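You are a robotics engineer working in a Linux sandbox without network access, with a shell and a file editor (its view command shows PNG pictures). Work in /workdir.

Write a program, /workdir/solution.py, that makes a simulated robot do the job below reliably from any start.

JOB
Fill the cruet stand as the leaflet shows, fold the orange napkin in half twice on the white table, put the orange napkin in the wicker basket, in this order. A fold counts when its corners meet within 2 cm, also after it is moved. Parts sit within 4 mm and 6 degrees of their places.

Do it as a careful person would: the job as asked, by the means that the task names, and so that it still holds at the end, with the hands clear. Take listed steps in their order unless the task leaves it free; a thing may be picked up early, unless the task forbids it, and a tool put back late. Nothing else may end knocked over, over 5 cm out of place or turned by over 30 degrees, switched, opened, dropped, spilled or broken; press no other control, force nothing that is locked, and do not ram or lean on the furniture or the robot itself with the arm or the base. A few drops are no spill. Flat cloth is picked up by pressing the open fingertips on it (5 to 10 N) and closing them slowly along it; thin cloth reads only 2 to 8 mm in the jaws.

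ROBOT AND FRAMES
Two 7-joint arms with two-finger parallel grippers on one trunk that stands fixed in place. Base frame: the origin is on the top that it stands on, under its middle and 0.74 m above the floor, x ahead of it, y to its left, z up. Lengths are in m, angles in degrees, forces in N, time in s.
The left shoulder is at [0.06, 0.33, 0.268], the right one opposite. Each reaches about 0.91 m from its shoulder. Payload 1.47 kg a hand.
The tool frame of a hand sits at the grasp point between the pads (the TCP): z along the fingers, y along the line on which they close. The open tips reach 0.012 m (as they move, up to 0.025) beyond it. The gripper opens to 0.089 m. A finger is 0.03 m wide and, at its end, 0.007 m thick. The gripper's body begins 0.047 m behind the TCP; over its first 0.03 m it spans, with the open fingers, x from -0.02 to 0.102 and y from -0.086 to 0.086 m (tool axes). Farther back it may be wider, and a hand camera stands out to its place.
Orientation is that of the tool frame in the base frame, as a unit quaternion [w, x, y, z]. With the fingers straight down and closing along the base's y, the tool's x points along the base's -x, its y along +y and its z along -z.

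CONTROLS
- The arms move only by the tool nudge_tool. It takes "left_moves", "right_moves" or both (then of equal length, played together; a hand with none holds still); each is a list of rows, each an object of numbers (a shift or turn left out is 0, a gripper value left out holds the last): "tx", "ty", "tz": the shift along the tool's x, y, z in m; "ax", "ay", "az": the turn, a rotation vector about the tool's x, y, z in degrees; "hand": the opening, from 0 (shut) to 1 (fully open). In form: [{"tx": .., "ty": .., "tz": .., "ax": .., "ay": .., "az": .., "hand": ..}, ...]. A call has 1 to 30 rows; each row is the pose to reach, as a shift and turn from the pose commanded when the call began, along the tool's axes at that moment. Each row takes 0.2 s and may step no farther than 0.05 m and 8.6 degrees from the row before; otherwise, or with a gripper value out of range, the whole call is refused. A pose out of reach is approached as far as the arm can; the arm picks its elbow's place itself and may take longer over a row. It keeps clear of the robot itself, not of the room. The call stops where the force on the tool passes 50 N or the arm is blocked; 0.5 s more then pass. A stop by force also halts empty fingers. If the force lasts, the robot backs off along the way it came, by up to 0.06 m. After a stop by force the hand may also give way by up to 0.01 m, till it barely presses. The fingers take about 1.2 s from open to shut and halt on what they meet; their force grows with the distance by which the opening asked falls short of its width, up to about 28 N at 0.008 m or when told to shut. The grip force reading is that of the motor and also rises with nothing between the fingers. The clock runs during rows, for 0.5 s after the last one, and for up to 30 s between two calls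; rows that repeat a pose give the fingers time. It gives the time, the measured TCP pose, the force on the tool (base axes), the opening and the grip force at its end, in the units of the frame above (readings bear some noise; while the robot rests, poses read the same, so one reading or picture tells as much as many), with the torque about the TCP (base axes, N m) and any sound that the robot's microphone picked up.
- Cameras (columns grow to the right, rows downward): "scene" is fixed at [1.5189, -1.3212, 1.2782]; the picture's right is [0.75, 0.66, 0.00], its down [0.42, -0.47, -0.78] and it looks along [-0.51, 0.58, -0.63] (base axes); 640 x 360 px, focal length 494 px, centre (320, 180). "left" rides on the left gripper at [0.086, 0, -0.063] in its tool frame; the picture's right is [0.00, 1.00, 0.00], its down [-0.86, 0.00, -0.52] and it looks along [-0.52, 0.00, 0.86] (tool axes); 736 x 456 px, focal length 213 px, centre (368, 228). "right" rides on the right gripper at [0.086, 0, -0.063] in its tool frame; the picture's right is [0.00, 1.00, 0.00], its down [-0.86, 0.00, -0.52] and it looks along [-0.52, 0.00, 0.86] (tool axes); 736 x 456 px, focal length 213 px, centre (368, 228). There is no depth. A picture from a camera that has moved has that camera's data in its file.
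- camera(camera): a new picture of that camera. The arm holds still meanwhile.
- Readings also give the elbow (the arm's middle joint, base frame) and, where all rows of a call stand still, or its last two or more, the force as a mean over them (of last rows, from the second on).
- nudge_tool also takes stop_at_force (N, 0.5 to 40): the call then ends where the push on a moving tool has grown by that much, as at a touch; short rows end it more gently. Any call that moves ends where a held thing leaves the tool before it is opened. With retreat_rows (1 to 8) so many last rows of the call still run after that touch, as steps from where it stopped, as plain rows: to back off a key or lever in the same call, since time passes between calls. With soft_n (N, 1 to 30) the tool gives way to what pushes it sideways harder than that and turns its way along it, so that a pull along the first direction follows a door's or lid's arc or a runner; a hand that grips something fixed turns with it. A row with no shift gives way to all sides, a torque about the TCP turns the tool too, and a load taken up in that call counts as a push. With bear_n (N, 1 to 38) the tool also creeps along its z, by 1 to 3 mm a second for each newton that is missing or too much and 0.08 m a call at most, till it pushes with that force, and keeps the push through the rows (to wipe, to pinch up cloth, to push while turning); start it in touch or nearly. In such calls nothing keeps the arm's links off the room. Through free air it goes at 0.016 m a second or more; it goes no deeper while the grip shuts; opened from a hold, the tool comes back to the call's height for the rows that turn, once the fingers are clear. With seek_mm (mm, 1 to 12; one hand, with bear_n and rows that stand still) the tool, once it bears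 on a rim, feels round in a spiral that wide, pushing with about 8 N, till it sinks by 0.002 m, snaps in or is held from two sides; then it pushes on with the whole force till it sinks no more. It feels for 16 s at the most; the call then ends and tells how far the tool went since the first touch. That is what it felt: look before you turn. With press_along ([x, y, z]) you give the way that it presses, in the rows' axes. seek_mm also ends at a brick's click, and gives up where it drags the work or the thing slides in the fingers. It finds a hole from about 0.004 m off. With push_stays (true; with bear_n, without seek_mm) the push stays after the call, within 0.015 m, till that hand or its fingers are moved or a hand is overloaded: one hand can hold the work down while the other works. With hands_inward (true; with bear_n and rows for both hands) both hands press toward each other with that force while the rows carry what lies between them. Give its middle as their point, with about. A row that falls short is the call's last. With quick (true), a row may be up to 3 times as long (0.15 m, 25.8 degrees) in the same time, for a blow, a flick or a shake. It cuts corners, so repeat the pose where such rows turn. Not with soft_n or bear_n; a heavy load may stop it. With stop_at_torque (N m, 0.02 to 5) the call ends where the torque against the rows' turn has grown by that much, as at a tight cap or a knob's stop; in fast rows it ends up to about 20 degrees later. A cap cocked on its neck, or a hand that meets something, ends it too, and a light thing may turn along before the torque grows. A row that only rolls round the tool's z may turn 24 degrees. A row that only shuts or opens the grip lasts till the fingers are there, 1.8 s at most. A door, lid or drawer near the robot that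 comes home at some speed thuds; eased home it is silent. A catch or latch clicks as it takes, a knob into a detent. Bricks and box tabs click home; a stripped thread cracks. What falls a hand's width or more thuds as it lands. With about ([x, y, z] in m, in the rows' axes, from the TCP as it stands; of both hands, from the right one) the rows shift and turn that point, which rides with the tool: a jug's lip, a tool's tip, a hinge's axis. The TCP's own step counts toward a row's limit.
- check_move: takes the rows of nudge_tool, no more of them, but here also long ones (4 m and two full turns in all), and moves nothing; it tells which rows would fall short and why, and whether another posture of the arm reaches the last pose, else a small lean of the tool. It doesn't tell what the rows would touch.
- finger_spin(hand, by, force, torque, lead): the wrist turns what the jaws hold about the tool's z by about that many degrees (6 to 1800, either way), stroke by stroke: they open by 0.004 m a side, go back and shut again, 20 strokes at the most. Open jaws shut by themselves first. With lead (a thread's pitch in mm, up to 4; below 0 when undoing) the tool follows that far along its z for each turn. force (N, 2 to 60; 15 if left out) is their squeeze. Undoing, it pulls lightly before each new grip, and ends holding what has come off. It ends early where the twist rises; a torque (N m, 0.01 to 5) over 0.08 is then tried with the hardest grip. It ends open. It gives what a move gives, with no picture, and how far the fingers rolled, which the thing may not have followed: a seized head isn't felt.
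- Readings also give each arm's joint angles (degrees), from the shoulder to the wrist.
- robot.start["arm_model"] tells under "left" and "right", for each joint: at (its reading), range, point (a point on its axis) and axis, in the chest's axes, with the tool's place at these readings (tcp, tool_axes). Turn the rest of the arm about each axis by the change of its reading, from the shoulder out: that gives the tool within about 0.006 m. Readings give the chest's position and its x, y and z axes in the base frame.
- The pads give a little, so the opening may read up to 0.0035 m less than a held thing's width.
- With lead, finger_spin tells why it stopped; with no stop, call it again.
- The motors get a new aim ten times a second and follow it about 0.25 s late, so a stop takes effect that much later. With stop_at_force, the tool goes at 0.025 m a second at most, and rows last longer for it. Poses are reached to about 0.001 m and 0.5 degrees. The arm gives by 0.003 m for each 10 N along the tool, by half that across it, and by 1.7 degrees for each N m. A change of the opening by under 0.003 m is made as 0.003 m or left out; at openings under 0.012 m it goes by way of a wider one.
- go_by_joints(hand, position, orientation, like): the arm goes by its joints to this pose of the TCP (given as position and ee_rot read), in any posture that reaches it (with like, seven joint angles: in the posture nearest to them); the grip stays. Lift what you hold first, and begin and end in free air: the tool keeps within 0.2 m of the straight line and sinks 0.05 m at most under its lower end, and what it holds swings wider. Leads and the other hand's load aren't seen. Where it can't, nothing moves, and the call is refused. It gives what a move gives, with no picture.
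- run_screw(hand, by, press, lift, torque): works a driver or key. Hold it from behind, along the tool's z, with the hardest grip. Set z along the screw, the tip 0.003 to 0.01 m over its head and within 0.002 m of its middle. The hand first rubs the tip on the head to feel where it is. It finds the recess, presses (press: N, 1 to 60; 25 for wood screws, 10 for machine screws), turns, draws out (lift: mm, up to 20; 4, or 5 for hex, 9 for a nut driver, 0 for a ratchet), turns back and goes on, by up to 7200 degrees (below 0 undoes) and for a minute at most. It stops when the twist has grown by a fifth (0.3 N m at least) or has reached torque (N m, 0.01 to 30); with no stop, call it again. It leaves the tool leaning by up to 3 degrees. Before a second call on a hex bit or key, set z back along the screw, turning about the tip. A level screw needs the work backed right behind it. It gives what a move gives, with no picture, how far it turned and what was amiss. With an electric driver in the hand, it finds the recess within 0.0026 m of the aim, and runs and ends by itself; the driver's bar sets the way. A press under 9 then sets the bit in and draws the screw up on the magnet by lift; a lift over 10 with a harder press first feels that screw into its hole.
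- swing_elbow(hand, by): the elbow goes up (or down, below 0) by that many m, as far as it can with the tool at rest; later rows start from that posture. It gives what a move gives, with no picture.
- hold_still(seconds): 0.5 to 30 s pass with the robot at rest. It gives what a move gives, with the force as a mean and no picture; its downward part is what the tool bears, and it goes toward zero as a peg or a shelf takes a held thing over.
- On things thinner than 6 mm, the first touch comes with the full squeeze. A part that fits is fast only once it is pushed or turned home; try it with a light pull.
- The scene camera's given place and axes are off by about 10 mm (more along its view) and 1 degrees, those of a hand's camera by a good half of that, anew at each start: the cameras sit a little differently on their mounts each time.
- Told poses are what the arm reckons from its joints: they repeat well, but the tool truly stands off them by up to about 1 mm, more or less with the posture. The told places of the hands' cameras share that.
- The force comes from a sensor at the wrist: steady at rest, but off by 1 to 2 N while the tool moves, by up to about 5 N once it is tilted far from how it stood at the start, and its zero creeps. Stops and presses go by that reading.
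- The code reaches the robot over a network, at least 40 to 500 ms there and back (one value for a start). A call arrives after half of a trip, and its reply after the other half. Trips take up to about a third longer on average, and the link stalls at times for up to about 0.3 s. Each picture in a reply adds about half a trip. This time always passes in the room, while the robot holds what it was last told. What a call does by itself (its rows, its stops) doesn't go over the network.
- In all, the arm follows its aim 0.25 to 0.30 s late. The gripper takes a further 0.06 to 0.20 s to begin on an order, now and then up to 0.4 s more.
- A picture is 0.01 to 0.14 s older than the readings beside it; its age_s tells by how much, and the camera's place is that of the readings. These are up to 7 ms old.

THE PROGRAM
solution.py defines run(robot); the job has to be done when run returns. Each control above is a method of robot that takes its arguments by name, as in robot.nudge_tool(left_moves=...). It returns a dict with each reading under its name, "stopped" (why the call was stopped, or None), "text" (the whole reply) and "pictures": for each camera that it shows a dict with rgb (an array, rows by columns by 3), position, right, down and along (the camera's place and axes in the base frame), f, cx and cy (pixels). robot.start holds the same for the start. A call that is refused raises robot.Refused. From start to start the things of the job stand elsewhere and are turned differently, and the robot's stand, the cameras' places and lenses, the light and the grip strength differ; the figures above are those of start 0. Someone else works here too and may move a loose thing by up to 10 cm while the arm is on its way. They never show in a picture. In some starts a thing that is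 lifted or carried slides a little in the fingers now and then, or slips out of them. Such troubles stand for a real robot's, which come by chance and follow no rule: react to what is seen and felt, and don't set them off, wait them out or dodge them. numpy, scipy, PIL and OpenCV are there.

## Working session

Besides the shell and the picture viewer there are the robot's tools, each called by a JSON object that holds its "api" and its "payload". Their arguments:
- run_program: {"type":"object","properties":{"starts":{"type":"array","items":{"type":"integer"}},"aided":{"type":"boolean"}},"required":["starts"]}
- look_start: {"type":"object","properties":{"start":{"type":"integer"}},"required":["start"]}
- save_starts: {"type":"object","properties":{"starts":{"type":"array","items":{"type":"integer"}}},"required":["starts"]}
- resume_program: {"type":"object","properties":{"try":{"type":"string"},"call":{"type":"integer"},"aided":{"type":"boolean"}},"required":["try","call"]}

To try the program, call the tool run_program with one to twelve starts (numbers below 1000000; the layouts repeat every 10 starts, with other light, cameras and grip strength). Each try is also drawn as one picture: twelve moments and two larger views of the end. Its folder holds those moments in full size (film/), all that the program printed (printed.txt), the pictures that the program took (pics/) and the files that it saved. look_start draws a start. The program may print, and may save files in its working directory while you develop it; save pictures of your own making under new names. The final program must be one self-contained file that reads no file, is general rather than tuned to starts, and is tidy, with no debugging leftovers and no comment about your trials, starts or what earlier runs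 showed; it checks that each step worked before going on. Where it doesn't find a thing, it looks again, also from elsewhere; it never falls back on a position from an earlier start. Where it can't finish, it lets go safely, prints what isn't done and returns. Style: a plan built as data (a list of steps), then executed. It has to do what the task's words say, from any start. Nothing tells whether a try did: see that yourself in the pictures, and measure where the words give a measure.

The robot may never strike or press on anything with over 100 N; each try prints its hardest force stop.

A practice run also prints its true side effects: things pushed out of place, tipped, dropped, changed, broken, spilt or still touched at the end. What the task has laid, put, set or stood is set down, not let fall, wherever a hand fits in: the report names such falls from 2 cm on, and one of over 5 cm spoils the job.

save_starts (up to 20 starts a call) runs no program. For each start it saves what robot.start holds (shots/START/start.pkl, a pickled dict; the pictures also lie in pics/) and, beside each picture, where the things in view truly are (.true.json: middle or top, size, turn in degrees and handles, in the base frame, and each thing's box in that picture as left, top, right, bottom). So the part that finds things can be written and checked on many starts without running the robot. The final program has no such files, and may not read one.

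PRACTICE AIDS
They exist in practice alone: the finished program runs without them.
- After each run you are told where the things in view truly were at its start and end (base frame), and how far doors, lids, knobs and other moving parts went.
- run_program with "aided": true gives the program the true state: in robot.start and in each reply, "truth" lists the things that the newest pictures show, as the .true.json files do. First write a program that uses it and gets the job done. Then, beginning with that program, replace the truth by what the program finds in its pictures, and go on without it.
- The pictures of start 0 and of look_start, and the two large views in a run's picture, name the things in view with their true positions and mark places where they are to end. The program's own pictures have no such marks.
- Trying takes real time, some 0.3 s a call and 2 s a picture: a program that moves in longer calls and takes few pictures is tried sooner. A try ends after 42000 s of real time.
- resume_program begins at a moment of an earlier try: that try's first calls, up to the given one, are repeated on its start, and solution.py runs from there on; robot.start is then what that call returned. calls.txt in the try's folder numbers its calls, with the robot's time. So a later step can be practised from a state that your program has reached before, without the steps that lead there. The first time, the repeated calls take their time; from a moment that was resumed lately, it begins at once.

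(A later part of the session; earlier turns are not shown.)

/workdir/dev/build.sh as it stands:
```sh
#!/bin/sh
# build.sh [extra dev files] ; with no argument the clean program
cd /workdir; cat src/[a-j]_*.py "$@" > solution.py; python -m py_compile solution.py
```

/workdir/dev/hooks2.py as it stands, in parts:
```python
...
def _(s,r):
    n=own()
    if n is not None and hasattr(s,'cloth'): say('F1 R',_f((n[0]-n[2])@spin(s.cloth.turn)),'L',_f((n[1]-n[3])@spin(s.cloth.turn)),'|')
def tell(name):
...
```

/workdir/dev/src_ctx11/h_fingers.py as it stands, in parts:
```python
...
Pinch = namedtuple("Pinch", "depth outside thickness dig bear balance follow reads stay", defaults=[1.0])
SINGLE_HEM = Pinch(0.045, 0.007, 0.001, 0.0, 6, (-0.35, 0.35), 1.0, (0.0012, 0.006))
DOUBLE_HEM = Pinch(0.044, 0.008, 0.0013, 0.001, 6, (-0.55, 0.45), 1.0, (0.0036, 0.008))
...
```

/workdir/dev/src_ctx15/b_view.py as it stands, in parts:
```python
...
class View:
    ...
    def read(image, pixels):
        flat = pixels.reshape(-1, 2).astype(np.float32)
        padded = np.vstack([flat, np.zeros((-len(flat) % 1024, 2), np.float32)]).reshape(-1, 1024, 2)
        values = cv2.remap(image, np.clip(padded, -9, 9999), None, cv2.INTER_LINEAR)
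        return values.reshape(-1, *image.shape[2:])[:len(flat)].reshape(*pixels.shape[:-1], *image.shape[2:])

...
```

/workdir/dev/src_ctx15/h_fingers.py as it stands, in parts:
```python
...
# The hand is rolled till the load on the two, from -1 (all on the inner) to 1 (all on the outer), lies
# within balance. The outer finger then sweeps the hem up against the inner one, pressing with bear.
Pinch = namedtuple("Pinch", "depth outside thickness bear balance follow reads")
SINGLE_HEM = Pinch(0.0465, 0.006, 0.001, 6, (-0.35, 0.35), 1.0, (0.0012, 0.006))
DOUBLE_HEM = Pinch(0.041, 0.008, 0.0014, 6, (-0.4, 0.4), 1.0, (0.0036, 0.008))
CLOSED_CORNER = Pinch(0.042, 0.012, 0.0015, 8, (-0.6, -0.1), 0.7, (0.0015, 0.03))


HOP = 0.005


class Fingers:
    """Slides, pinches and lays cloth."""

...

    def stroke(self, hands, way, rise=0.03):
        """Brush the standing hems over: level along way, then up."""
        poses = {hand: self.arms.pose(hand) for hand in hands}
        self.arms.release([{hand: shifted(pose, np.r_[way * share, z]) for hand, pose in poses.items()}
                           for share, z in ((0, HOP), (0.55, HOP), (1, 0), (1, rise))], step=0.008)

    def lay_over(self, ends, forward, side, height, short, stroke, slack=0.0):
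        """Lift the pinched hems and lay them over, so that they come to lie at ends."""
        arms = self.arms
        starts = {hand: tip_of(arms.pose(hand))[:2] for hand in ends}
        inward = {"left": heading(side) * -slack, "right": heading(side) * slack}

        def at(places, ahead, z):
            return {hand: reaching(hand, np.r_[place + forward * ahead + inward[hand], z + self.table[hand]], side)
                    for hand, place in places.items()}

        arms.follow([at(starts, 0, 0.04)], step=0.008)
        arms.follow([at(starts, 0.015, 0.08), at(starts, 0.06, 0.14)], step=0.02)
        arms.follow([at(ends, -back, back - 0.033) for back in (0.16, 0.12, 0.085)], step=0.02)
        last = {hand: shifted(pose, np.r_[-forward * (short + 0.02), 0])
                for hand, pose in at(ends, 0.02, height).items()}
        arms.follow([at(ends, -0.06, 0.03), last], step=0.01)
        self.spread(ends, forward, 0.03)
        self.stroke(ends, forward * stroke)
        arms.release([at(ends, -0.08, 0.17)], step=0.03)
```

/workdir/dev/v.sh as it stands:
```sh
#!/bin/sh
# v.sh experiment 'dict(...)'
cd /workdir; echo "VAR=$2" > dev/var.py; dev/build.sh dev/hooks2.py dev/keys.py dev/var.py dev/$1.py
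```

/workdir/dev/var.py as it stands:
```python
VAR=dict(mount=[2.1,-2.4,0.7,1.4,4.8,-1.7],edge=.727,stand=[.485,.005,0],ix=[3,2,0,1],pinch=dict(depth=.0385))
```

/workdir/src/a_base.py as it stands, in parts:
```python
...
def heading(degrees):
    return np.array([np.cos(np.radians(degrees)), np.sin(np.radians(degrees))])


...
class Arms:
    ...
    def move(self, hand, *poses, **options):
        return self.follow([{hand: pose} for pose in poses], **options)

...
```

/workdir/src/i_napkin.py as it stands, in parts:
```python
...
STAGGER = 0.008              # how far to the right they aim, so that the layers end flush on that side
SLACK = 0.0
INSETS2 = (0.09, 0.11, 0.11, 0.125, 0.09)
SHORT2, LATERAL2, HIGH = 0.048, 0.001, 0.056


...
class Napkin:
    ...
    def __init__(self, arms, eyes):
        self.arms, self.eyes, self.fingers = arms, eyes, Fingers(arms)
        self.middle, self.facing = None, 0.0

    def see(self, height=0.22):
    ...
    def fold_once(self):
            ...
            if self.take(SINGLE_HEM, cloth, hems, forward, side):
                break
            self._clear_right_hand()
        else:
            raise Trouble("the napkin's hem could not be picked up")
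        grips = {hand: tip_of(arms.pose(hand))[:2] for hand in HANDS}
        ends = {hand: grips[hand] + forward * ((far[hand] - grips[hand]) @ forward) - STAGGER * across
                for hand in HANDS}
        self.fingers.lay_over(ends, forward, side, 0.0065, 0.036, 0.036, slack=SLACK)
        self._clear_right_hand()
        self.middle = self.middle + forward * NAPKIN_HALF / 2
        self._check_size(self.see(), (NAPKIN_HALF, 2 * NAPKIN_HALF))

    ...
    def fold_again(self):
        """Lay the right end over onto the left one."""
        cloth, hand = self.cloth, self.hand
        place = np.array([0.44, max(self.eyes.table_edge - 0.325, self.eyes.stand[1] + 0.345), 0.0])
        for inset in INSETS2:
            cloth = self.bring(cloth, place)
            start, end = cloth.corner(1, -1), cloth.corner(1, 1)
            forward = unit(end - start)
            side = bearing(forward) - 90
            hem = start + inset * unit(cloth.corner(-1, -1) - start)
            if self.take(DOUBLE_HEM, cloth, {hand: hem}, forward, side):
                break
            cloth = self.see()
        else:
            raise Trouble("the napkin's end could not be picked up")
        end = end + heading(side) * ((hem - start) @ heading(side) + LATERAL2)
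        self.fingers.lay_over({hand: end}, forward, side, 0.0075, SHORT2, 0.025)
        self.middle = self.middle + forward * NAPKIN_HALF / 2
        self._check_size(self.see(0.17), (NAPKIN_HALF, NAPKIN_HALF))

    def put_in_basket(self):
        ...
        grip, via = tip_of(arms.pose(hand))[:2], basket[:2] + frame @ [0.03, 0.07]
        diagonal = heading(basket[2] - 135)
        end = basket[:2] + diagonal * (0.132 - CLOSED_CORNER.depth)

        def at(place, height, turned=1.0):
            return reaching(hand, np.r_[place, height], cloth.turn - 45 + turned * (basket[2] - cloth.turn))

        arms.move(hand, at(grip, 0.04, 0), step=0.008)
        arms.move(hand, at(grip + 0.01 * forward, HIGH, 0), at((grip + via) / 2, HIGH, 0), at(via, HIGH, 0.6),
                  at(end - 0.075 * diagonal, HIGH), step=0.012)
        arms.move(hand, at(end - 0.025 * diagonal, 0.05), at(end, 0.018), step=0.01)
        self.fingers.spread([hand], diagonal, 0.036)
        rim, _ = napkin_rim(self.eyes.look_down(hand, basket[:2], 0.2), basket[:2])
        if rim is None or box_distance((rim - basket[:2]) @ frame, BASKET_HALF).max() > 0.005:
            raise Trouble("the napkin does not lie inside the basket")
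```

```bash
cd /workdir && cp -r src dev/src_ctx16 && python - <<'E'
import re
p='src/h_fingers.py'; s=open(p).read()
s=s.replace('SINGLE_HEM = Pinch(0.0465,','SINGLE_HEM = Pinch(0.045,').replace('CLOSED_CORNER = Pinch(0.042,','CLOSED_CORNER = Pinch(0.04,')
s=s.replace('''# within balance. The outer finger then sweeps the hem up against the inner one, pressing with bear.
''','''# within balance. The outer finger then sweeps the hem up against the inner one, pressing with bear;
# follow is the share of the fingers' growing reach that the hand makes up for by rising.
# With all layers in the jaws, the opening lies within reads.
''')
s=s.replace('''

HOP = 0.005

''','''
# The hems come down to height, short of where they are to lie, and are brushed over by stroke.
Lay = namedtuple("Lay", "height short stroke")
FIRST_LAY, SECOND_LAY = Lay(0.0065, 0.036, 0.036), Lay(0.0075, 0.048, 0.025)

''')
s=s.replace('''    def stroke(self, hands, way, rise=0.03):
        """Brush the standing hems over: level along way, then up."""''','''    def stroke(self, hands, way):
        """Brush the standing hems over along way, then lift off."""''')
s=s.replace('((0, HOP), (0.55, HOP), (1, 0), (1, rise))','((0, 0.005), (0.55, 0.005), (1, 0), (1, 0.03))')
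s=s.replace('def lay_over(self, ends, forward, side, height, short, stroke, slack=0.0):','def lay_over(self, lay, ends, forward, side):')
s=s.replace('''        inward = {"left": heading(side) * -slack, "right": heading(side) * slack}
''','')
s=s.replace('np.r_[place + forward * ahead + inward[hand], z','np.r_[place + forward * ahead, z')
s=s.replace('-forward * (short + 0.02)','-forward * (lay.short + 0.02)').replace('at(ends, 0.02, height)','at(ends, 0.02, lay.height)').replace('self.stroke(ends, forward * stroke)','self.stroke(ends, forward * lay.stroke)')
open(p,'w').write(s)
p='src/i_napkin.py'; s=open(p).read()
s=s.replace('''SLACK = 0.0
INSETS2 = (0.09, 0.11, 0.11, 0.125, 0.09)
SHORT2, LATERAL2, HIGH = 0.048, 0.001, 0.056
''','''END_INSETS = (0.09, 0.11, 0.11, 0.125, 0.09)   # where the napkin's end is tried, in turn, for the second fold
OVER_RIM = 0.056             # the fingertips' height as they draw the napkin into the basket
''')
s=s.replace('self.middle, self.facing = None, 0.0\n','self.middle, self.facing, self.cloth = None, 0.0, None\n')
s=s.replace('self.fingers.lay_over(ends, forward, side, 0.0065, 0.036, 0.036, slack=SLACK)','self.fingers.lay_over(FIRST_LAY, ends, forward, side)')
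s=s.replace('INSETS2','END_INSETS').replace('+ LATERAL2)','+ 0.001)').replace('self.fingers.lay_over({hand: end}, forward, side, 0.0075, SHORT2, 0.025)','self.fingers.lay_over(SECOND_LAY, {hand: end}, forward, side)')
s=s.replace('''        arms.move(hand, at(grip + 0.01 * forward, HIGH, 0), at((grip + via) / 2, HIGH, 0), at(via, HIGH, 0.6),
                  at(end - 0.075 * diagonal, HIGH), step=0.012)''','''        arms.move(hand, at(grip + 0.01 * forward, OVER_RIM, 0), at((grip + via) / 2, OVER_RIM, 0),
                  at(via, OVER_RIM, 0.6), at(end - 0.075 * diagonal, OVER_RIM), step=0.012)''')
open(p,'w').write(s)
E
sed -i 's/HIGH/OVER_RIM/' dev/e36.py; sed -i "s/hasattr(s,'cloth')/s.cloth/" dev/hooks2.py; grep -n "HIGH\|HOP\|SLACK\|SHORT2" src/*.py; cat src/f_eyes.py src/g_cruets.py
```

```text
# ------------------------------------------------------------------ looking

LOOKOUTS = {"left": ((0.55, 0.25), (0.55, 0.5), (0.6, 0.1), (0.42, 0.3)),
            "right": ((0.62, -0.4), (0.6, -0.2), (0.62, -0.55))}
# From where the stand is looked at to calibrate a camera: offsets from its middle, and the camera's side.
# The turns show how the camera is shifted and tipped; the views from far apart show how it is rolled.
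STATIONS = {"left": (((0, 0.03), 90), ((0.03, -0.04), 0), ((0, 0), -90), ((0.03, 0.17), 0)),
            "right": (((0, 0), 90), ((0.03, 0.06), 0), ((0, -0.03), -90), ((0.03, -0.16), 0))}


class Eyes:
    """The cameras, and what they have shown of the things that stay on the table."""

    def __init__(self, arms):
        self.arms = arms
        self.mounts = {camera: np.zeros(6) for camera in ("scene", *HANDS)}
        self.stand = self.basket = self.table_edge = None

    def look(self, camera):
        picture = self.arms.call("camera", camera=camera)["pictures"][camera]
        if camera == "scene":
            return View(picture, self.mounts[camera])
        return View(picture, self.mounts[camera], self.arms.pose(camera), self.arms.opening(camera))

    def look_from(self, hand, tip, side, lean=20):
        """Look with the fingertips at tip and the camera toward side; the lean turns the view straight down."""
        self.arms.rise(hand, min(tip[2], TRAVEL_HEIGHT))
        self.arms.glide({hand: reaching(hand, tip, side, -lean * heading(side))}, FULL_OPENING)
        return self.look(hand)

    def look_down(self, hand, spot, height):
        side = float(np.clip(bearing(np.asarray(spot) - SHOULDER[hand][:2]), -30, 30))
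        return self.look_from(hand, [*(spot - 0.04 * heading(side)), height], side)

    def search(self, hand, finder, name):
        """Look from one place after another until finder finds its thing."""
        views = itertools.chain(map(self.look, (hand, "scene")),
                                (self.look_down(hand, np.array(spot), 0.31) for spot in LOOKOUTS[hand]))
        for view in views:
            found = finder(view)
            if found is not None:
                return found
        raise Trouble(f"the {name} is nowhere to be seen")

    def calibrate(self):
        """Find the stand, and from views of its rings the true mounts of the hands' cameras."""
        arms = self.arms
        arms.follow([{hand: Pose(np.r_[arms.pose(hand).p[:2], 0.36], arms.pose(hand).R) for hand in HANDS}])
        right = arms.pose("right")
        arms.move("right", Pose(np.r_[0.5, right.p[1:]], right.R))
        self.stand = self.search("left", spot_stand, "cruet stand")
        self.park("left")
        self._calibrate("right", known=False)
        self._calibrate("left", known=True)

    def _calibrate(self, hand, known):
        for attempt in range(3):
            self.mounts[hand][:] = 0
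            views = [self.look_from(hand, [*(self.stand[:2] + offset), 0.21 + 0.015 * attempt], side)
                     for offset, side in STATIONS[hand]]
            place = fit_mount(views, self.stand if known else None)
            if place is not None:
                self.stand = place
                return self.park(hand)
            self.stand, known = self.search(hand, spot_stand, "cruet stand"), False
        raise Trouble(f"the {hand} camera does not show the stand's rings clearly")

    def park(self, hand):
        y = max(self.stand[1] + 0.42, 0.3) if hand == "left" else min(self.stand[1] - 0.25, -0.3)
        self.arms.rise(hand, TRAVEL_HEIGHT)
        self.arms.glide({hand: reaching(hand, [0.5, y, 0.28], 0)})

    def stand_stays(self, view, seated):
        """Whether the stand shows where it stood; a slight shift is taken note of."""
        place = fit_stand(view, self.stand, seated)
        shift = np.inf if place is None else np.linalg.norm(place[:2] - self.stand[:2])
        if 0.0025 < shift < 0.005:
            self.stand = place
        return shift < 0.005

    def find_stand_again(self, hand, seated):
        """Find the stand by its rings or, once the bottles hide those, by the outer two bottles."""
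        def finder(view):
            if len(seated) < 3:
                return spot_stand(view)
            (first, sure), (last, surer) = (find_cruet([view], cruet, self.stand, 0.2, BOARD_TOP)
                                            for cruet in (LEAFLET[0], LEAFLET[2]))
            turn = wrap(bearing(last - first) - 90)
            middle = (first + last)[:2] / 2 - RINGS[1][0] * heading(turn)
            return np.r_[middle, turn] if min(sure, surer) > SURE else None

        for height in (0.2, 0.22, 0.19, 0.25):
            before = self.stand
            view = self.look_from(hand, [before[0] + 0.04, before[1], height], 0, 10)
            rough = finder(view)
            self.stand = self.search(hand, finder, "cruet stand") if rough is None else rough
            place = fit_stand(view, self.stand, seated)
            if place is not None and np.linalg.norm(place[:2] - before[:2]) < 0.02:
                self.stand = place
                return
        raise Trouble("the stand does not show clearly")


def detour(start, goal, clearance, enough):
    """A place to go by, so that the way from start to goal keeps clear of things; places may hold a turn."""
    share = np.linspace(0, 1, 11)[:, None]
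    enough = min(enough, clearance(start), clearance(goal))

    def cost(via):
        room = min(map(clearance, np.vstack([start + (via - start) * share, via + (goal - via) * share])))
        length = np.linalg.norm((via - start)[:2]) + np.linalg.norm((goal - via)[:2])
        return length - 20 * min(room, enough) + 1e-4 * np.linalg.norm(via - (start + goal) / 2)

    choices = [middle + np.arange(-0.15, 0.16, 0.03) for middle in (start + goal)[:2] / 2]
    choices += [np.linspace(first, last, 3) for first, last in zip(start[2:], goal[2:])]
    return min(map(np.array, itertools.product(*choices)), key=cost)


# ------------------------------------------------------------------ filling the stand

CARRY_HEIGHT = 0.05          # a carried cruet's foot clears the rings and the basket, and little more
MOST_LEAN = 10.5             # a hand that leans more would touch the bottles in the stand
LANE = -135.0                # a fallen cruet is laid with its top this way, where the hand has room to lean

# How a hand sits on a fallen cruet: its camera toward the top (turn 0) or the foot (180), leaning toward
# the top by pitch, rolled about the cruet, slid from its waist toward the top, its fingertips above floor.
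Style = namedtuple("Style", "turn pitch roll slide floor")
FOR_TIPPING = Style(180, 55, 0, 0.0, TRAY_FLOOR)
JAW_PLAY = 0.016             # how much wider than a fallen cruet the jaws are opened


def styles(kind):
    slides = (-0.026, -0.013, 0.0, 0.013) + ((kind.grasp - kind.waist,) if kind is BOTTLE else ())
    return [Style(turn, *rest) for turn, most in ((0, 20), (180, 50)) for rest in itertools.product(
        range(-20, most + 1, 10), range(-21, 22, 7), slides, (TRAY_RIM, TRAY_FLOOR))]


def girth(kind, style):
    return 2 * kind.radius if style.slide < 0.02 else kind.grasp_width


def hand_room(pose, opening, rods):
    """How far the hand keeps from upright rods, each x, y, radius and top."""
    balls = [(0.092, 0, -0.068, 0.028), (0.05, 0, -0.09, 0.025), (-0.03, 0, -0.105, 0.035), (0, 0, -0.07, 0.025),
             (0, 0, -0.13, 0.04), (0, 0, -0.19, 0.04)]
    for side in (-1, 1):
        balls += [(x, side * (opening / 2 + 0.003), 0.01, 0.007) for x in (-0.008, 0.008)]
        balls += [(0, side * (opening / 2 + 0.006), -0.02, 0.015), (0, side * (0.034 + 0.38 * opening), -0.066, 0.02)]
    balls = np.array(balls)
    centres = pose.p + balls[:, :3] @ pose.R.T
    aside = np.linalg.norm(centres[:, None, :2] - rods[:, :2], axis=2) - rods[:, 2]
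    return (np.hypot(np.maximum(aside, 0), np.maximum(centres[:, 2:] - rods[:, 3], 0)) - balls[:, 3:]).min()


def fallen_grasp(kind, fallen, style):
    """The pose that has the pads round a fallen cruet, and how far down past its axis they reach."""
    angles = style.pitch, style.roll, fallen.tilt - 90
    R = spin(fallen.way) @ Rotation.from_euler("yxy", angles, degrees=True).as_matrix() @ attitude(style.turn)
    middle = fallen.waist + style.slide * lying(fallen.way, fallen.tilt)[:, 2]
    pose = Pose(middle - PAD * R[:, 2], R)
    gap = lowest(pose) - abs(R[2, 1]) * (girth(kind, style) / 2 + FINGER_END) - style.floor
    pose = shifted(pose, UP * max(0.0, 0.001 - gap))
    return pose, middle[2] - lowest(pose)


class Hold(namedtuple("Hold", "foot grasp")):
    """A cruet in the hand: where its foot was, and the hand's pose, as it was grasped."""

    def pose(self, place, height, side=None):
        """The hand's pose that has the foot over place, turned so that the camera is toward side."""
        turn = spin(0 if side is None else side - side_and_lean(self.grasp.R)[0])
        return Pose(np.r_[place[:2], height] + turn @ (self.grasp.p - self.foot), turn @ self.grasp.R)

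    def foot_at(self, pose):
        return pose.p + pose.R @ self.grasp.R.T @ (self.foot - self.grasp.p)


class Cruets:
    """Takes the cruets from the tray to their rings; the left hand helps out where the right one falls short."""

    def __init__(self, arms, eyes):
        self.arms, self.eyes = arms, eyes
        self.hand = "right"
        self.feet = {}
        self.seated = []
        self.spare = None
        self.looked_in_vain, self.slides_tried = [], []

    def _spots(self):
        beside = self.eyes.stand[:2] + [0.19, -0.26]
        return beside, beside + [0, 0.18], beside - [0, 0.12]

    def _views(self, spot):
        return [self.eyes.look_from(self.hand, [spot[0], spot[1] - 0.07, 0.2], -90),
                self.eyes.look_from(self.hand, [spot[0] + 0.03, spot[1], 0.2], 0)]

    def _foot(self, cruet):
        return ring_of(cruet, self.eyes.stand) if cruet in self.seated else self.feet[cruet]

    def _hide_known(self, views, but=None):
        """Mask the cruets whose places are known, so that none is taken for another."""
        for view, cruet in itertools.product(views, self.feet):
            if cruet != but:
                view.hide_cruet(cruet.kind, self._foot(cruet))

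    def survey(self):
        """Find every cruet, the plainest first, and a bare place beside them."""
        for spot in self._spots():
            views = self._views(spot)
            if self.spare is None:
                self.spare = bare_spot(views[0], spot - [0.1, 0.13], 0.08)
            self._hide_known(views)
            missing = [cruet for cruet in LEAFLET if cruet not in self.feet]
            for cruet in sorted(missing, key=lambda cruet: -find_cruet(views, cruet, spot, 0.24, TRAY_FLOOR)[1]):
                foot, score = find_cruet(views, cruet, spot, 0.24, TRAY_FLOOR)
                if score > SURE:
                    self.feet[cruet] = foot
                    self._hide_known(views)
            if len(self.feet) == len(LEAFLET):
                return
        raise Trouble("not found: " + ", ".join(cruet.name for cruet in LEAFLET if cruet not in self.feet))

    def put_in_stand(self, cruet):
        arms = self.arms
        self.looked_in_vain, self.slides_tried = [], []
        for attempt in range(10):
            try:
                self._use("right")
                if attempt:
                    self._find_again(cruet)
                relay = None if self._reaches_ring(cruet) else self._relay_place()
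                hold = self._pick(cruet)
                if hold and relay is not None:
                    self._set_down(cruet, hold, relay)
                    self._use("left")
                    hold = self._pick(cruet)
                if hold and cruet.kind is not BOTTLE and np.linalg.norm(side_and_lean(hold.grasp.R)[1]) > MOST_LEAN:
                    self._set_down(cruet, hold, self._nearer_place(cruet))
                    hold = self._pick(cruet)
                if not hold:
                    continue
                if not (self._bring_to_stand(cruet, hold) and self._seat(cruet, hold)):
                    self._set_down(cruet, hold, hold.foot)
                    self.eyes.find_stand_again(self.hand, self.seated)
                elif self._leave(cruet):
                    return
            except Slipped:
                arms.grip([self.hand], max(arms.opening(self.hand), cruet.kind.grasp_width) + 0.012)
                self.feet[cruet] = np.r_[tip_of(arms.pose(self.hand))[:2], TRAY_FLOOR]
        raise Trouble(f"the {cruet.name} did not get into its ring")

    def _use(self, hand):
        if hand != self.hand:
            self.eyes.park(self.hand)
            self.hand = hand

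    def _reaches_ring(self, cruet):
        entry = ring_of(cruet, self.eyes.stand, 0.06)[:2]
        pose = Pose(np.r_[entry, CARRY_HEIGHT + cruet.kind.grasp + PAD], attitude(0))
        return within_reach(self.hand, pose)

    def _relay_place(self):
        """A bare place beside the stand that both hands reach."""
        near = self.eyes.stand[:2] + [0.02, -0.2]
        return np.r_[bare_spot(self.eyes.look_down(self.hand, near, 0.22), near, 0.05), 0.0]

    def _find_again(self, cruet):
        """Look for the cruet, first where it was last; if it has fallen over, stand it up."""
        stand = self.eyes.stand
        last = stand[:2] + np.clip(self.feet[cruet][:2] - stand[:2], (0.12, -0.38), (0.19, 0.1))
        for thorough, spot in itertools.product((False, True), (last, *self._spots())):
            views = self._views(spot)
            self._hide_known(views, but=cruet)
            for view in () if thorough else views:
                for place in self.looked_in_vain:
                    view.hide_cruet(cruet.kind, place)
                if cruet.kind is SHAKER:          # the metal rings look much like a shaker's cap
                    view.hide_stand(stand)
            foot, stands = find_cruet(views, cruet, spot, 0.18, TRAY_FLOOR)
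            fallen, lies = find_fallen(views, cruet, spot, 0.18)
            if lies > max(1.2 * SURE, stands):
                return self._stand_up(cruet, fallen, views)
            if stands > SURE:
                self.feet[cruet] = foot
                return
        raise Trouble(f"the {cruet.name} is nowhere to be seen")

    def _stand_up(self, cruet, fallen, views):
        """Lay a fallen cruet on the spare place, take it anew and tip it upright."""
        kind = cruet.kind
        laid = Fallen(np.r_[self.spare, kind.radius], LANE, 90)
        if np.linalg.norm(fallen.waist - laid.waist) > 0.04 or abs(wrap(fallen.way - LANE)) > 20:
            style = self._roomiest_style(cruet, fallen)
            self._take_fallen(cruet, fallen, style, views)
            self._put_on_spare(cruet, fallen_grasp(kind, laid, style._replace(roll=0))[0])
            fallen, views = laid, []
        self._take_fallen(cruet, fallen, FOR_TIPPING, views)
        R = attitude(LANE, (90 - FOR_TIPPING.pitch) * heading(LANE))
        self._put_on_spare(cruet, Pose(np.r_[self.spare, kind.waist] - PAD * R[:, 2], R))
        self.feet[cruet] = np.r_[self.spare, 0.0]

    def _roomiest_style(self, cruet, fallen):
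        """The way to take a fallen cruet that keeps the hand farthest from other things, if it is new."""
        basket = self.eyes.search(self.hand, find_basket, "basket")
        walls = placed(box_outline(BASKET_HALF - 0.003, 0.0, np.zeros(2), 0.01)[0], basket)
        rings = placed(np.array(RINGS), self.eyes.stand)
        rods = np.vstack([self._rods(cruet), [(x, y, 0.005, BASKET_RIM) for x, y, _ in walls],
                          [(x, y, radius + 0.002, RING_TOP) for x, y, radius in rings]])
        outward = bearing(fallen.waist - SHOULDER[self.hand])

        def merit(style):
            grasp, depth = fallen_grasp(cruet.kind, fallen, style)
            lean = np.linalg.norm(side_and_lean(grasp.R)[1])
            if depth < 0.004 or lean > 32 or abs(wrap(fallen.way + style.turn - outward)) > 165 or not all(
                    within_reach(self.hand, shifted(grasp, UP * up), JUST_OVER_LEAFLET) for up in (0, 0.16)):
                return -np.inf
            room = hand_room(grasp, girth(cruet.kind, style) + JAW_PLAY, rods)
            return (min(room, 0.012) - 1e-4 * (lean + abs(style.roll)) - 0.08 * abs(style.slide)
                    + 0.4 * (style.floor - TRAY_RIM) - 0.005 * self.slides_tried.count(style.slide))

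        style = max(styles(cruet.kind), key=merit)
        if merit(style) < -0.02:
            raise Trouble(f"the {cruet.name} has fallen where the hand cannot get at it")
        self.slides_tried.append(style.slide)
        return style

    def _take_fallen(self, cruet, fallen, style, views):
        """Look closely at a fallen cruet, which the views have shown, and grasp it."""
        arms, hand, kind = self.arms, self.hand, cruet.kind
        expected, _ = fallen_grasp(kind, fallen, style)
        arms.rise(hand, TRAVEL_HEIGHT)
        arms.glide({hand: shifted(expected, UP * 0.16)}, girth(kind, style) + JAW_PLAY)
        arms.move(hand, shifted(expected, UP * 0.09), stop_at_force=8)
        close = self.eyes.look(hand)
        fallen, _ = refine_fallen([*views, close], cruet, fallen, 0.012 if views else 0.028, tilting=bool(views))
        if fallen_score([close], cruet, fallen.waist[None], fallen.way, fallen.tilt, 0.001)[0] < 0.6 * SURE:
            self.looked_in_vain.append(fallen.waist * [1, 1, 0])
            raise Slipped("it lies elsewhere")
        grasp, depth = fallen_grasp(kind, fallen, style)
        arms.move(hand, shifted(grasp, UP * 0.06), grasp, step=0.01, stop_at_force=4)
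        if arms.pose(hand).p[2] > grasp.p[2] + depth - 0.001:
            raise Slipped("the fingers did not get round it")
        arms.grip([hand], 0.0)
        if not -0.004 < arms.opening(hand) - girth(kind, style) < 0.0015:
            raise Slipped("the fingers missed it, or hold more than it")

    def _put_on_spare(self, cruet, goal):
        """Take a cruet that is held lying over what stands in the way, set it down at goal and let go."""
        arms, hand, rods = self.arms, self.hand, self._rods(cruet)
        start, width = arms.pose(hand), arms.opening(hand)
        near = KDTree(np.linspace(start.p[:2], goal.p[:2], 12)).query(rods[:, :2])[0] < 0.11
        travel = np.linalg.norm((goal.p - start.p)[:2]) > 0.05
        lift = UP * (max(rods[near, 3], default=0.035) + 0.015 if travel else 0.035)
        arms.move(hand, shifted(start, lift), step=0.01)
        self._check_hold(cruet.kind)
        arms.move(hand, *arms.arc(hand, shifted(goal, lift if travel else UP * 0.025)), step=0.02)
        arms.move(hand, shifted(goal, -UP * 0.015), step=0.01, stop_at_force=3)
        self._check_hold(cruet.kind)
        arms.grip([hand], width + JAW_PLAY)

    def _grasp(self, kind, foot):
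        side = bearing(foot - SHOULDER[self.hand])
        for lean in range(0, 40, 2):
            R = attitude(side, -lean * heading(side))
            pose = Pose(foot + UP * kind.grasp - PAD * R[:, 2], R)
            if all(within_reach(self.hand, shifted(pose, UP * up)) for up in (0, 0.06)):
                return pose
        raise Trouble("a cruet stands out of reach")

    def _pick(self, cruet):
        """Grasp and lift the cruet; returns the Hold, or None where it has to be approached anew."""
        arms, hand, kind = self.arms, self.hand, cruet.kind
        expected = self.feet[cruet]
        try:
            grasp = self._grasp(kind, expected)
        except Trouble:
            self.looked_in_vain.append(expected)
            return None
        arms.rise(hand, TRAVEL_HEIGHT)
        high = reaching(hand, np.r_[expected[:2], TRAVEL_HEIGHT], *side_and_lean(grasp.R))
        arms.glide({hand: high}, kind.grasp_width + 0.026)
        if arms.move(hand, shifted(grasp, UP * 0.062), stop_at_force=8):
            return None
        above = self.eyes.look(hand)
        foot, score = find_cruet([above], cruet, expected, 0.03, expected[2])
        if score < 0.8 * SURE:
            self.looked_in_vain.append(expected)
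        if score < 0.8 * SURE or np.linalg.norm(foot - expected) > 0.012:
            return None
        self.feet[cruet] = foot
        grasp = self._grasp(kind, foot)
        if arms.move(hand, shifted(grasp, UP * 0.05), grasp, step=0.01, stop_at_force=5):
            return None
        close = self.eyes.look(hand)
        if find_cruet([close], cruet, foot, 0.005, foot[2])[1] < 0.8 * SURE:
            return None
        foot = max((find_cruet([above, close], cruet, foot, 0.006, floor) for floor in {0.0, foot[2]}),
                   key=lambda found: found[1] + 2 * found[0][2])[0]
        arms.move(hand, self._grasp(kind, foot))
        arms.grip([hand], 0.0)
        grasp = arms.pose(hand)
        if abs(arms.opening(hand) - kind.grasp_width) > 0.006:
            self.looked_in_vain.append(foot)
            raise Slipped("the fingers missed")
        hold = Hold(foot + grasp.R[:, 1] * ((grasp.p - foot) @ grasp.R[:, 1]), grasp)
        arms.move(hand, hold.pose(hold.foot, CARRY_HEIGHT), step=0.01)
        self._check_hold(kind)
        return hold

    def _check_hold(self, kind):
        if self.arms.opening(self.hand) < kind.grasp_width - 0.008:
            raise Slipped("the fingers are empty")

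    def _rods(self, cruet):
        """The tall things other than the cruet, as upright rods: x, y, radius and top."""
        stand = self.eyes.stand
        rods = [(x, y, 0.005, top) for x, y, top in placed(HANDLE, stand)]
        for other in self.feet:
            if other != cruet:
                (x, y, z), kind = self._foot(other), other.kind
                rods += [(x, y, kind.radius, z + min(kind.height, 0.075)), (x, y, 0.011, z + kind.height)]
        return np.array(rods)

    def _clearance(self, cruet):
        """A function that tells how far the cruet, carried at a place, keeps from the other tall things."""
        rods = self._rods(cruet)
        return lambda place: (np.linalg.norm(rods[:, :2] - place, axis=1) - rods[:, 2]).min() - cruet.kind.radius

    def _nearer_place(self, cruet):
        """Among the places that other cruets have left, one that has room and is easier to reach."""
        clearance = self._clearance(cruet)
        return min((self.feet[other] for other in self.seated), key=lambda foot: max(
            np.linalg.norm(foot - SHOULDER[self.hand]), 0.7) - 2 * min(clearance(foot[:2]), 0.03))

    def _carry(self, cruet, hold, goal, side=None):
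        via = detour(hold.foot_at(self.arms.pose(self.hand))[:2], goal[:2], self._clearance(cruet), 0.03)
        self.arms.move(self.hand, *[hold.pose(place, CARRY_HEIGHT, side) for place in (via, goal)], step=0.025)
        self._check_hold(cruet.kind)

    def _bring_to_stand(self, cruet, hold):
        """Carry the cruet to the front of its ring; returns whether the stand is seen in its place."""
        entry = ring_of(cruet, self.eyes.stand, 0.06)
        self._carry(cruet, hold, entry, self.eyes.stand[2])
        view = self.eyes.look(self.hand)
        view.hide_cruet(cruet.kind, np.r_[entry[:2], CARRY_HEIGHT])
        return self.eyes.stand_stays(view, self.seated)

    def _seat(self, cruet, hold):
        """Lower the cruet into its ring; on the rim, feel which side bears and shift away. Returns whether it is in."""
        arms, hand, stand = self.arms, self.hand, self.eyes.stand
        aim, height = ring_of(cruet, stand)[:2], CARRY_HEIGHT
        for _ in range(6):
            arms.move(hand, hold.pose(aim, height, stand[2]), step=0.02)
            unloaded = arms.settle(hand)
            self._check_hold(cruet.kind)
            arms.move(hand, hold.pose(aim, BOARD_TOP - 0.005, stand[2]), step=0.01, stop_at_force=3)
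            height = hold.foot_at(arms.pose(hand))[2]
            if height < RING_TOP - 0.004:
                return True
            force, torque = arms.settle(hand, bear_n=4, push_stays=True) - unloaded
            torque -= np.cross(np.r_[aim, RING_TOP] - arms.pose(hand).p, force)
            arms.move(hand, shifted(arms.pose(hand), UP * 0.007))
            aim, height = aim - 0.0015 * unit(np.array([-torque[1], torque[0]])), height + 0.007
        arms.move(hand, *[hold.pose(ring_of(cruet, stand, front), CARRY_HEIGHT, stand[2]) for front in (0, 0.06)],
                  step=0.02)
        return False

    def _set_down(self, cruet, hold, place):
        side = side_and_lean(hold.grasp.R)[0]
        self._carry(cruet, hold, place, side)
        self.arms.move(self.hand, hold.pose(place, -0.005, side), step=0.01, stop_at_force=3)
        self._release(cruet)
        self.feet[cruet] = place

    def _release(self, cruet):
        self._check_hold(cruet.kind)
        self.arms.grip([self.hand], cruet.kind.grasp_width + 0.014)
        self.arms.rise(self.hand, cruet.kind.height + BOARD_TOP + 0.02)

    def _leave(self, cruet):
        """Let go and rise; returns whether the cruet is seen standing in its ring."""
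        eyes = self.eyes
        self._release(cruet)
        view = eyes.look(self.hand)
        foot, score = find_cruet([view], cruet, ring_of(cruet, eyes.stand), 0.003, BOARD_TOP)
        if not eyes.stand_stays(view, self.seated + [cruet]):
            eyes.find_stand_again(self.hand, self.seated)
        if score > 0.6 * SURE and np.linalg.norm(foot - ring_of(cruet, eyes.stand)) < 0.01:
            self.seated.append(cruet)
            return True
        self.feet[cruet] = foot
        return False
```

```bash
cd /workdir && cat dev/e35.py; dev/build.sh dev/hooks2.py && cd dev && (timeout 500 python mock30.py 3 2>&1 | tail -5)
```

```text
# topple every cruet once; recovery by truth (if VAR['truth'])
Napkin.fold_once=Napkin.fold_again=Napkin.put_in_basket=lambda s:None
RNG=[None]; DONE=set(); _bs=Cruets._bring_to_stand
def _drop(s,c,hold):
    if c in DONE or c.ring not in VAR['rings'][K[0]%len(VAR['rings'])]: return _bs(s,c,hold)
    DONE.add(c); r=RNG[0]; a=s.arms; entry=ring_of(c,s.eyes.stand,0.06)
    via=detour(hold.foot[:2],entry[:2],s._clearance(c),.03); t=r.uniform(0,1); place=hold.foot[:2]+(via-hold.foot[:2])*t
    P=hold.pose(place,0.03); a.move('right',hold.pose(place,CARRY_HEIGHT),step=.025)
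    cl=s._clearance(c); ds=[d for d in r.uniform(0,360,40) if cl(place+heading(d)*c.kind.height*.7)>0.004 and abs(wrap(d-bearing(place-SHOULDER['right'][:2])))>70 and place[0]+heading(d)[0]*c.kind.height>.57] or [90]
    T=tip_over(heading(ds[0])*-(VAR['tilt'] if c.kind is BOTTLE else 44)); g=tip_of(P); a.move('right',Pose(g+T.T@(P.p-g),T.T@P.R),step=.02)
    a.grip(['right'],.075); a.call('hold_still',seconds=1.5); a.call('camera',camera='scene')
    raise Slipped('test')
Cruets._bring_to_stand=_drop
def _err(c,f): t=tr(c.name); return _f(f.waist+lying(f.way,f.tilt)[:,2]*(c.kind.height/2-c.kind.waist)-t['centre'])
_ff=find_fallen
def find_fallen(views,c,centre,reach):
    f,sc=_ff(views,c,centre,reach); t=tr(c.name); log('## fallen',c.name,t['centre'],t['tilt'],_err(c,f),round(f.way),round(f.tilt),round(sc,2)); return f,sc
@after(Cruets,'_roomiest_style')
def _(s,r,c,f): t=tr(c.name); say(c.name[:5],'lies',t['tilt'],round(f.tilt),_err(c,f),tuple(r) if not isinstance(r,Trouble) else r)
@after(Cruets,'_stand_up')
def _(s,r,c,*a): s.arms.call('camera',camera='scene'); t=tr(c.name); say('up:',t['tilt'],r if isinstance(r,Trouble) else _f(s.feet[c][:2]-t['centre'][:2]),'|')
K=[0]; _run2=run
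def run(robot):
    K[0]=which(robot) or 0; RNG[0]=np.random.default_rng(K[0]+VAR['seed']); _run2(robot)
    self.fingers.lay_over(FIRST_LAY, ends, forward, side)
    ~~~~~~~~~~~~~~~~~~~~~^^^^^^^^^^^^^^^^^^^^^^^^^^^^^^^^
  File "/workdir/dev/mock30.py", line 38, in lay
    def lay(s,ends,f,*a,**k): O[1](s,ends,f,*a,**k); N['p'][:2]+=f*.085; N['h']=np.array([.088,.1715 if len(ends)==2 else .088])
  {'calibrate/nudge_tool J7left': -172, 'calibrate/park/glide/nudge_tool J7left': -166, 'slides': [[0.395, 0.403, -15.376]], 'fold_once/lay/lay_over/stroke/nudge_tool r-basket': 8}
```

```bash
cd /workdir && sed -i 's/def lay(s,ends,f,\*a,\*\*k): O\[1\](s,ends,f,\*a,\*\*k)/def lay(s,L,ends,f,*a,**k): O[1](s,L,ends,f,*a,**k)/' dev/mock30.py && (cd dev && timeout 500 python mock30.py 3 2>&1 | tail -3 | cut -c1-400); dev/v.sh e35 "dict(seed=0,tilt=32,rings=[[0,3,6],[1,4,5],[2,3,4]])"
```

```text
3 200 52 384 6s OK o 4.0 4.0  o 4.0  o 4.0 {'calibrate/nudge_tool J7left': -172, 'calibrate/park/glide/nudge_tool J7left': -166, 'slides': [[0.395, 0.403, -15.376], [0.44, 0.445, -0.0], [0.695, 0.418, 43.0]], 'fold_once/lay/lay_over/stroke/nudge_tool r-basket': 8, 'fold_once/_clear_right_hand/rise/nudge_tool reachright': [0.46, 0.26, 0.23], 'put_in_basket/spread/nudge_tool l-basket': 7, 'put_in_ba
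```

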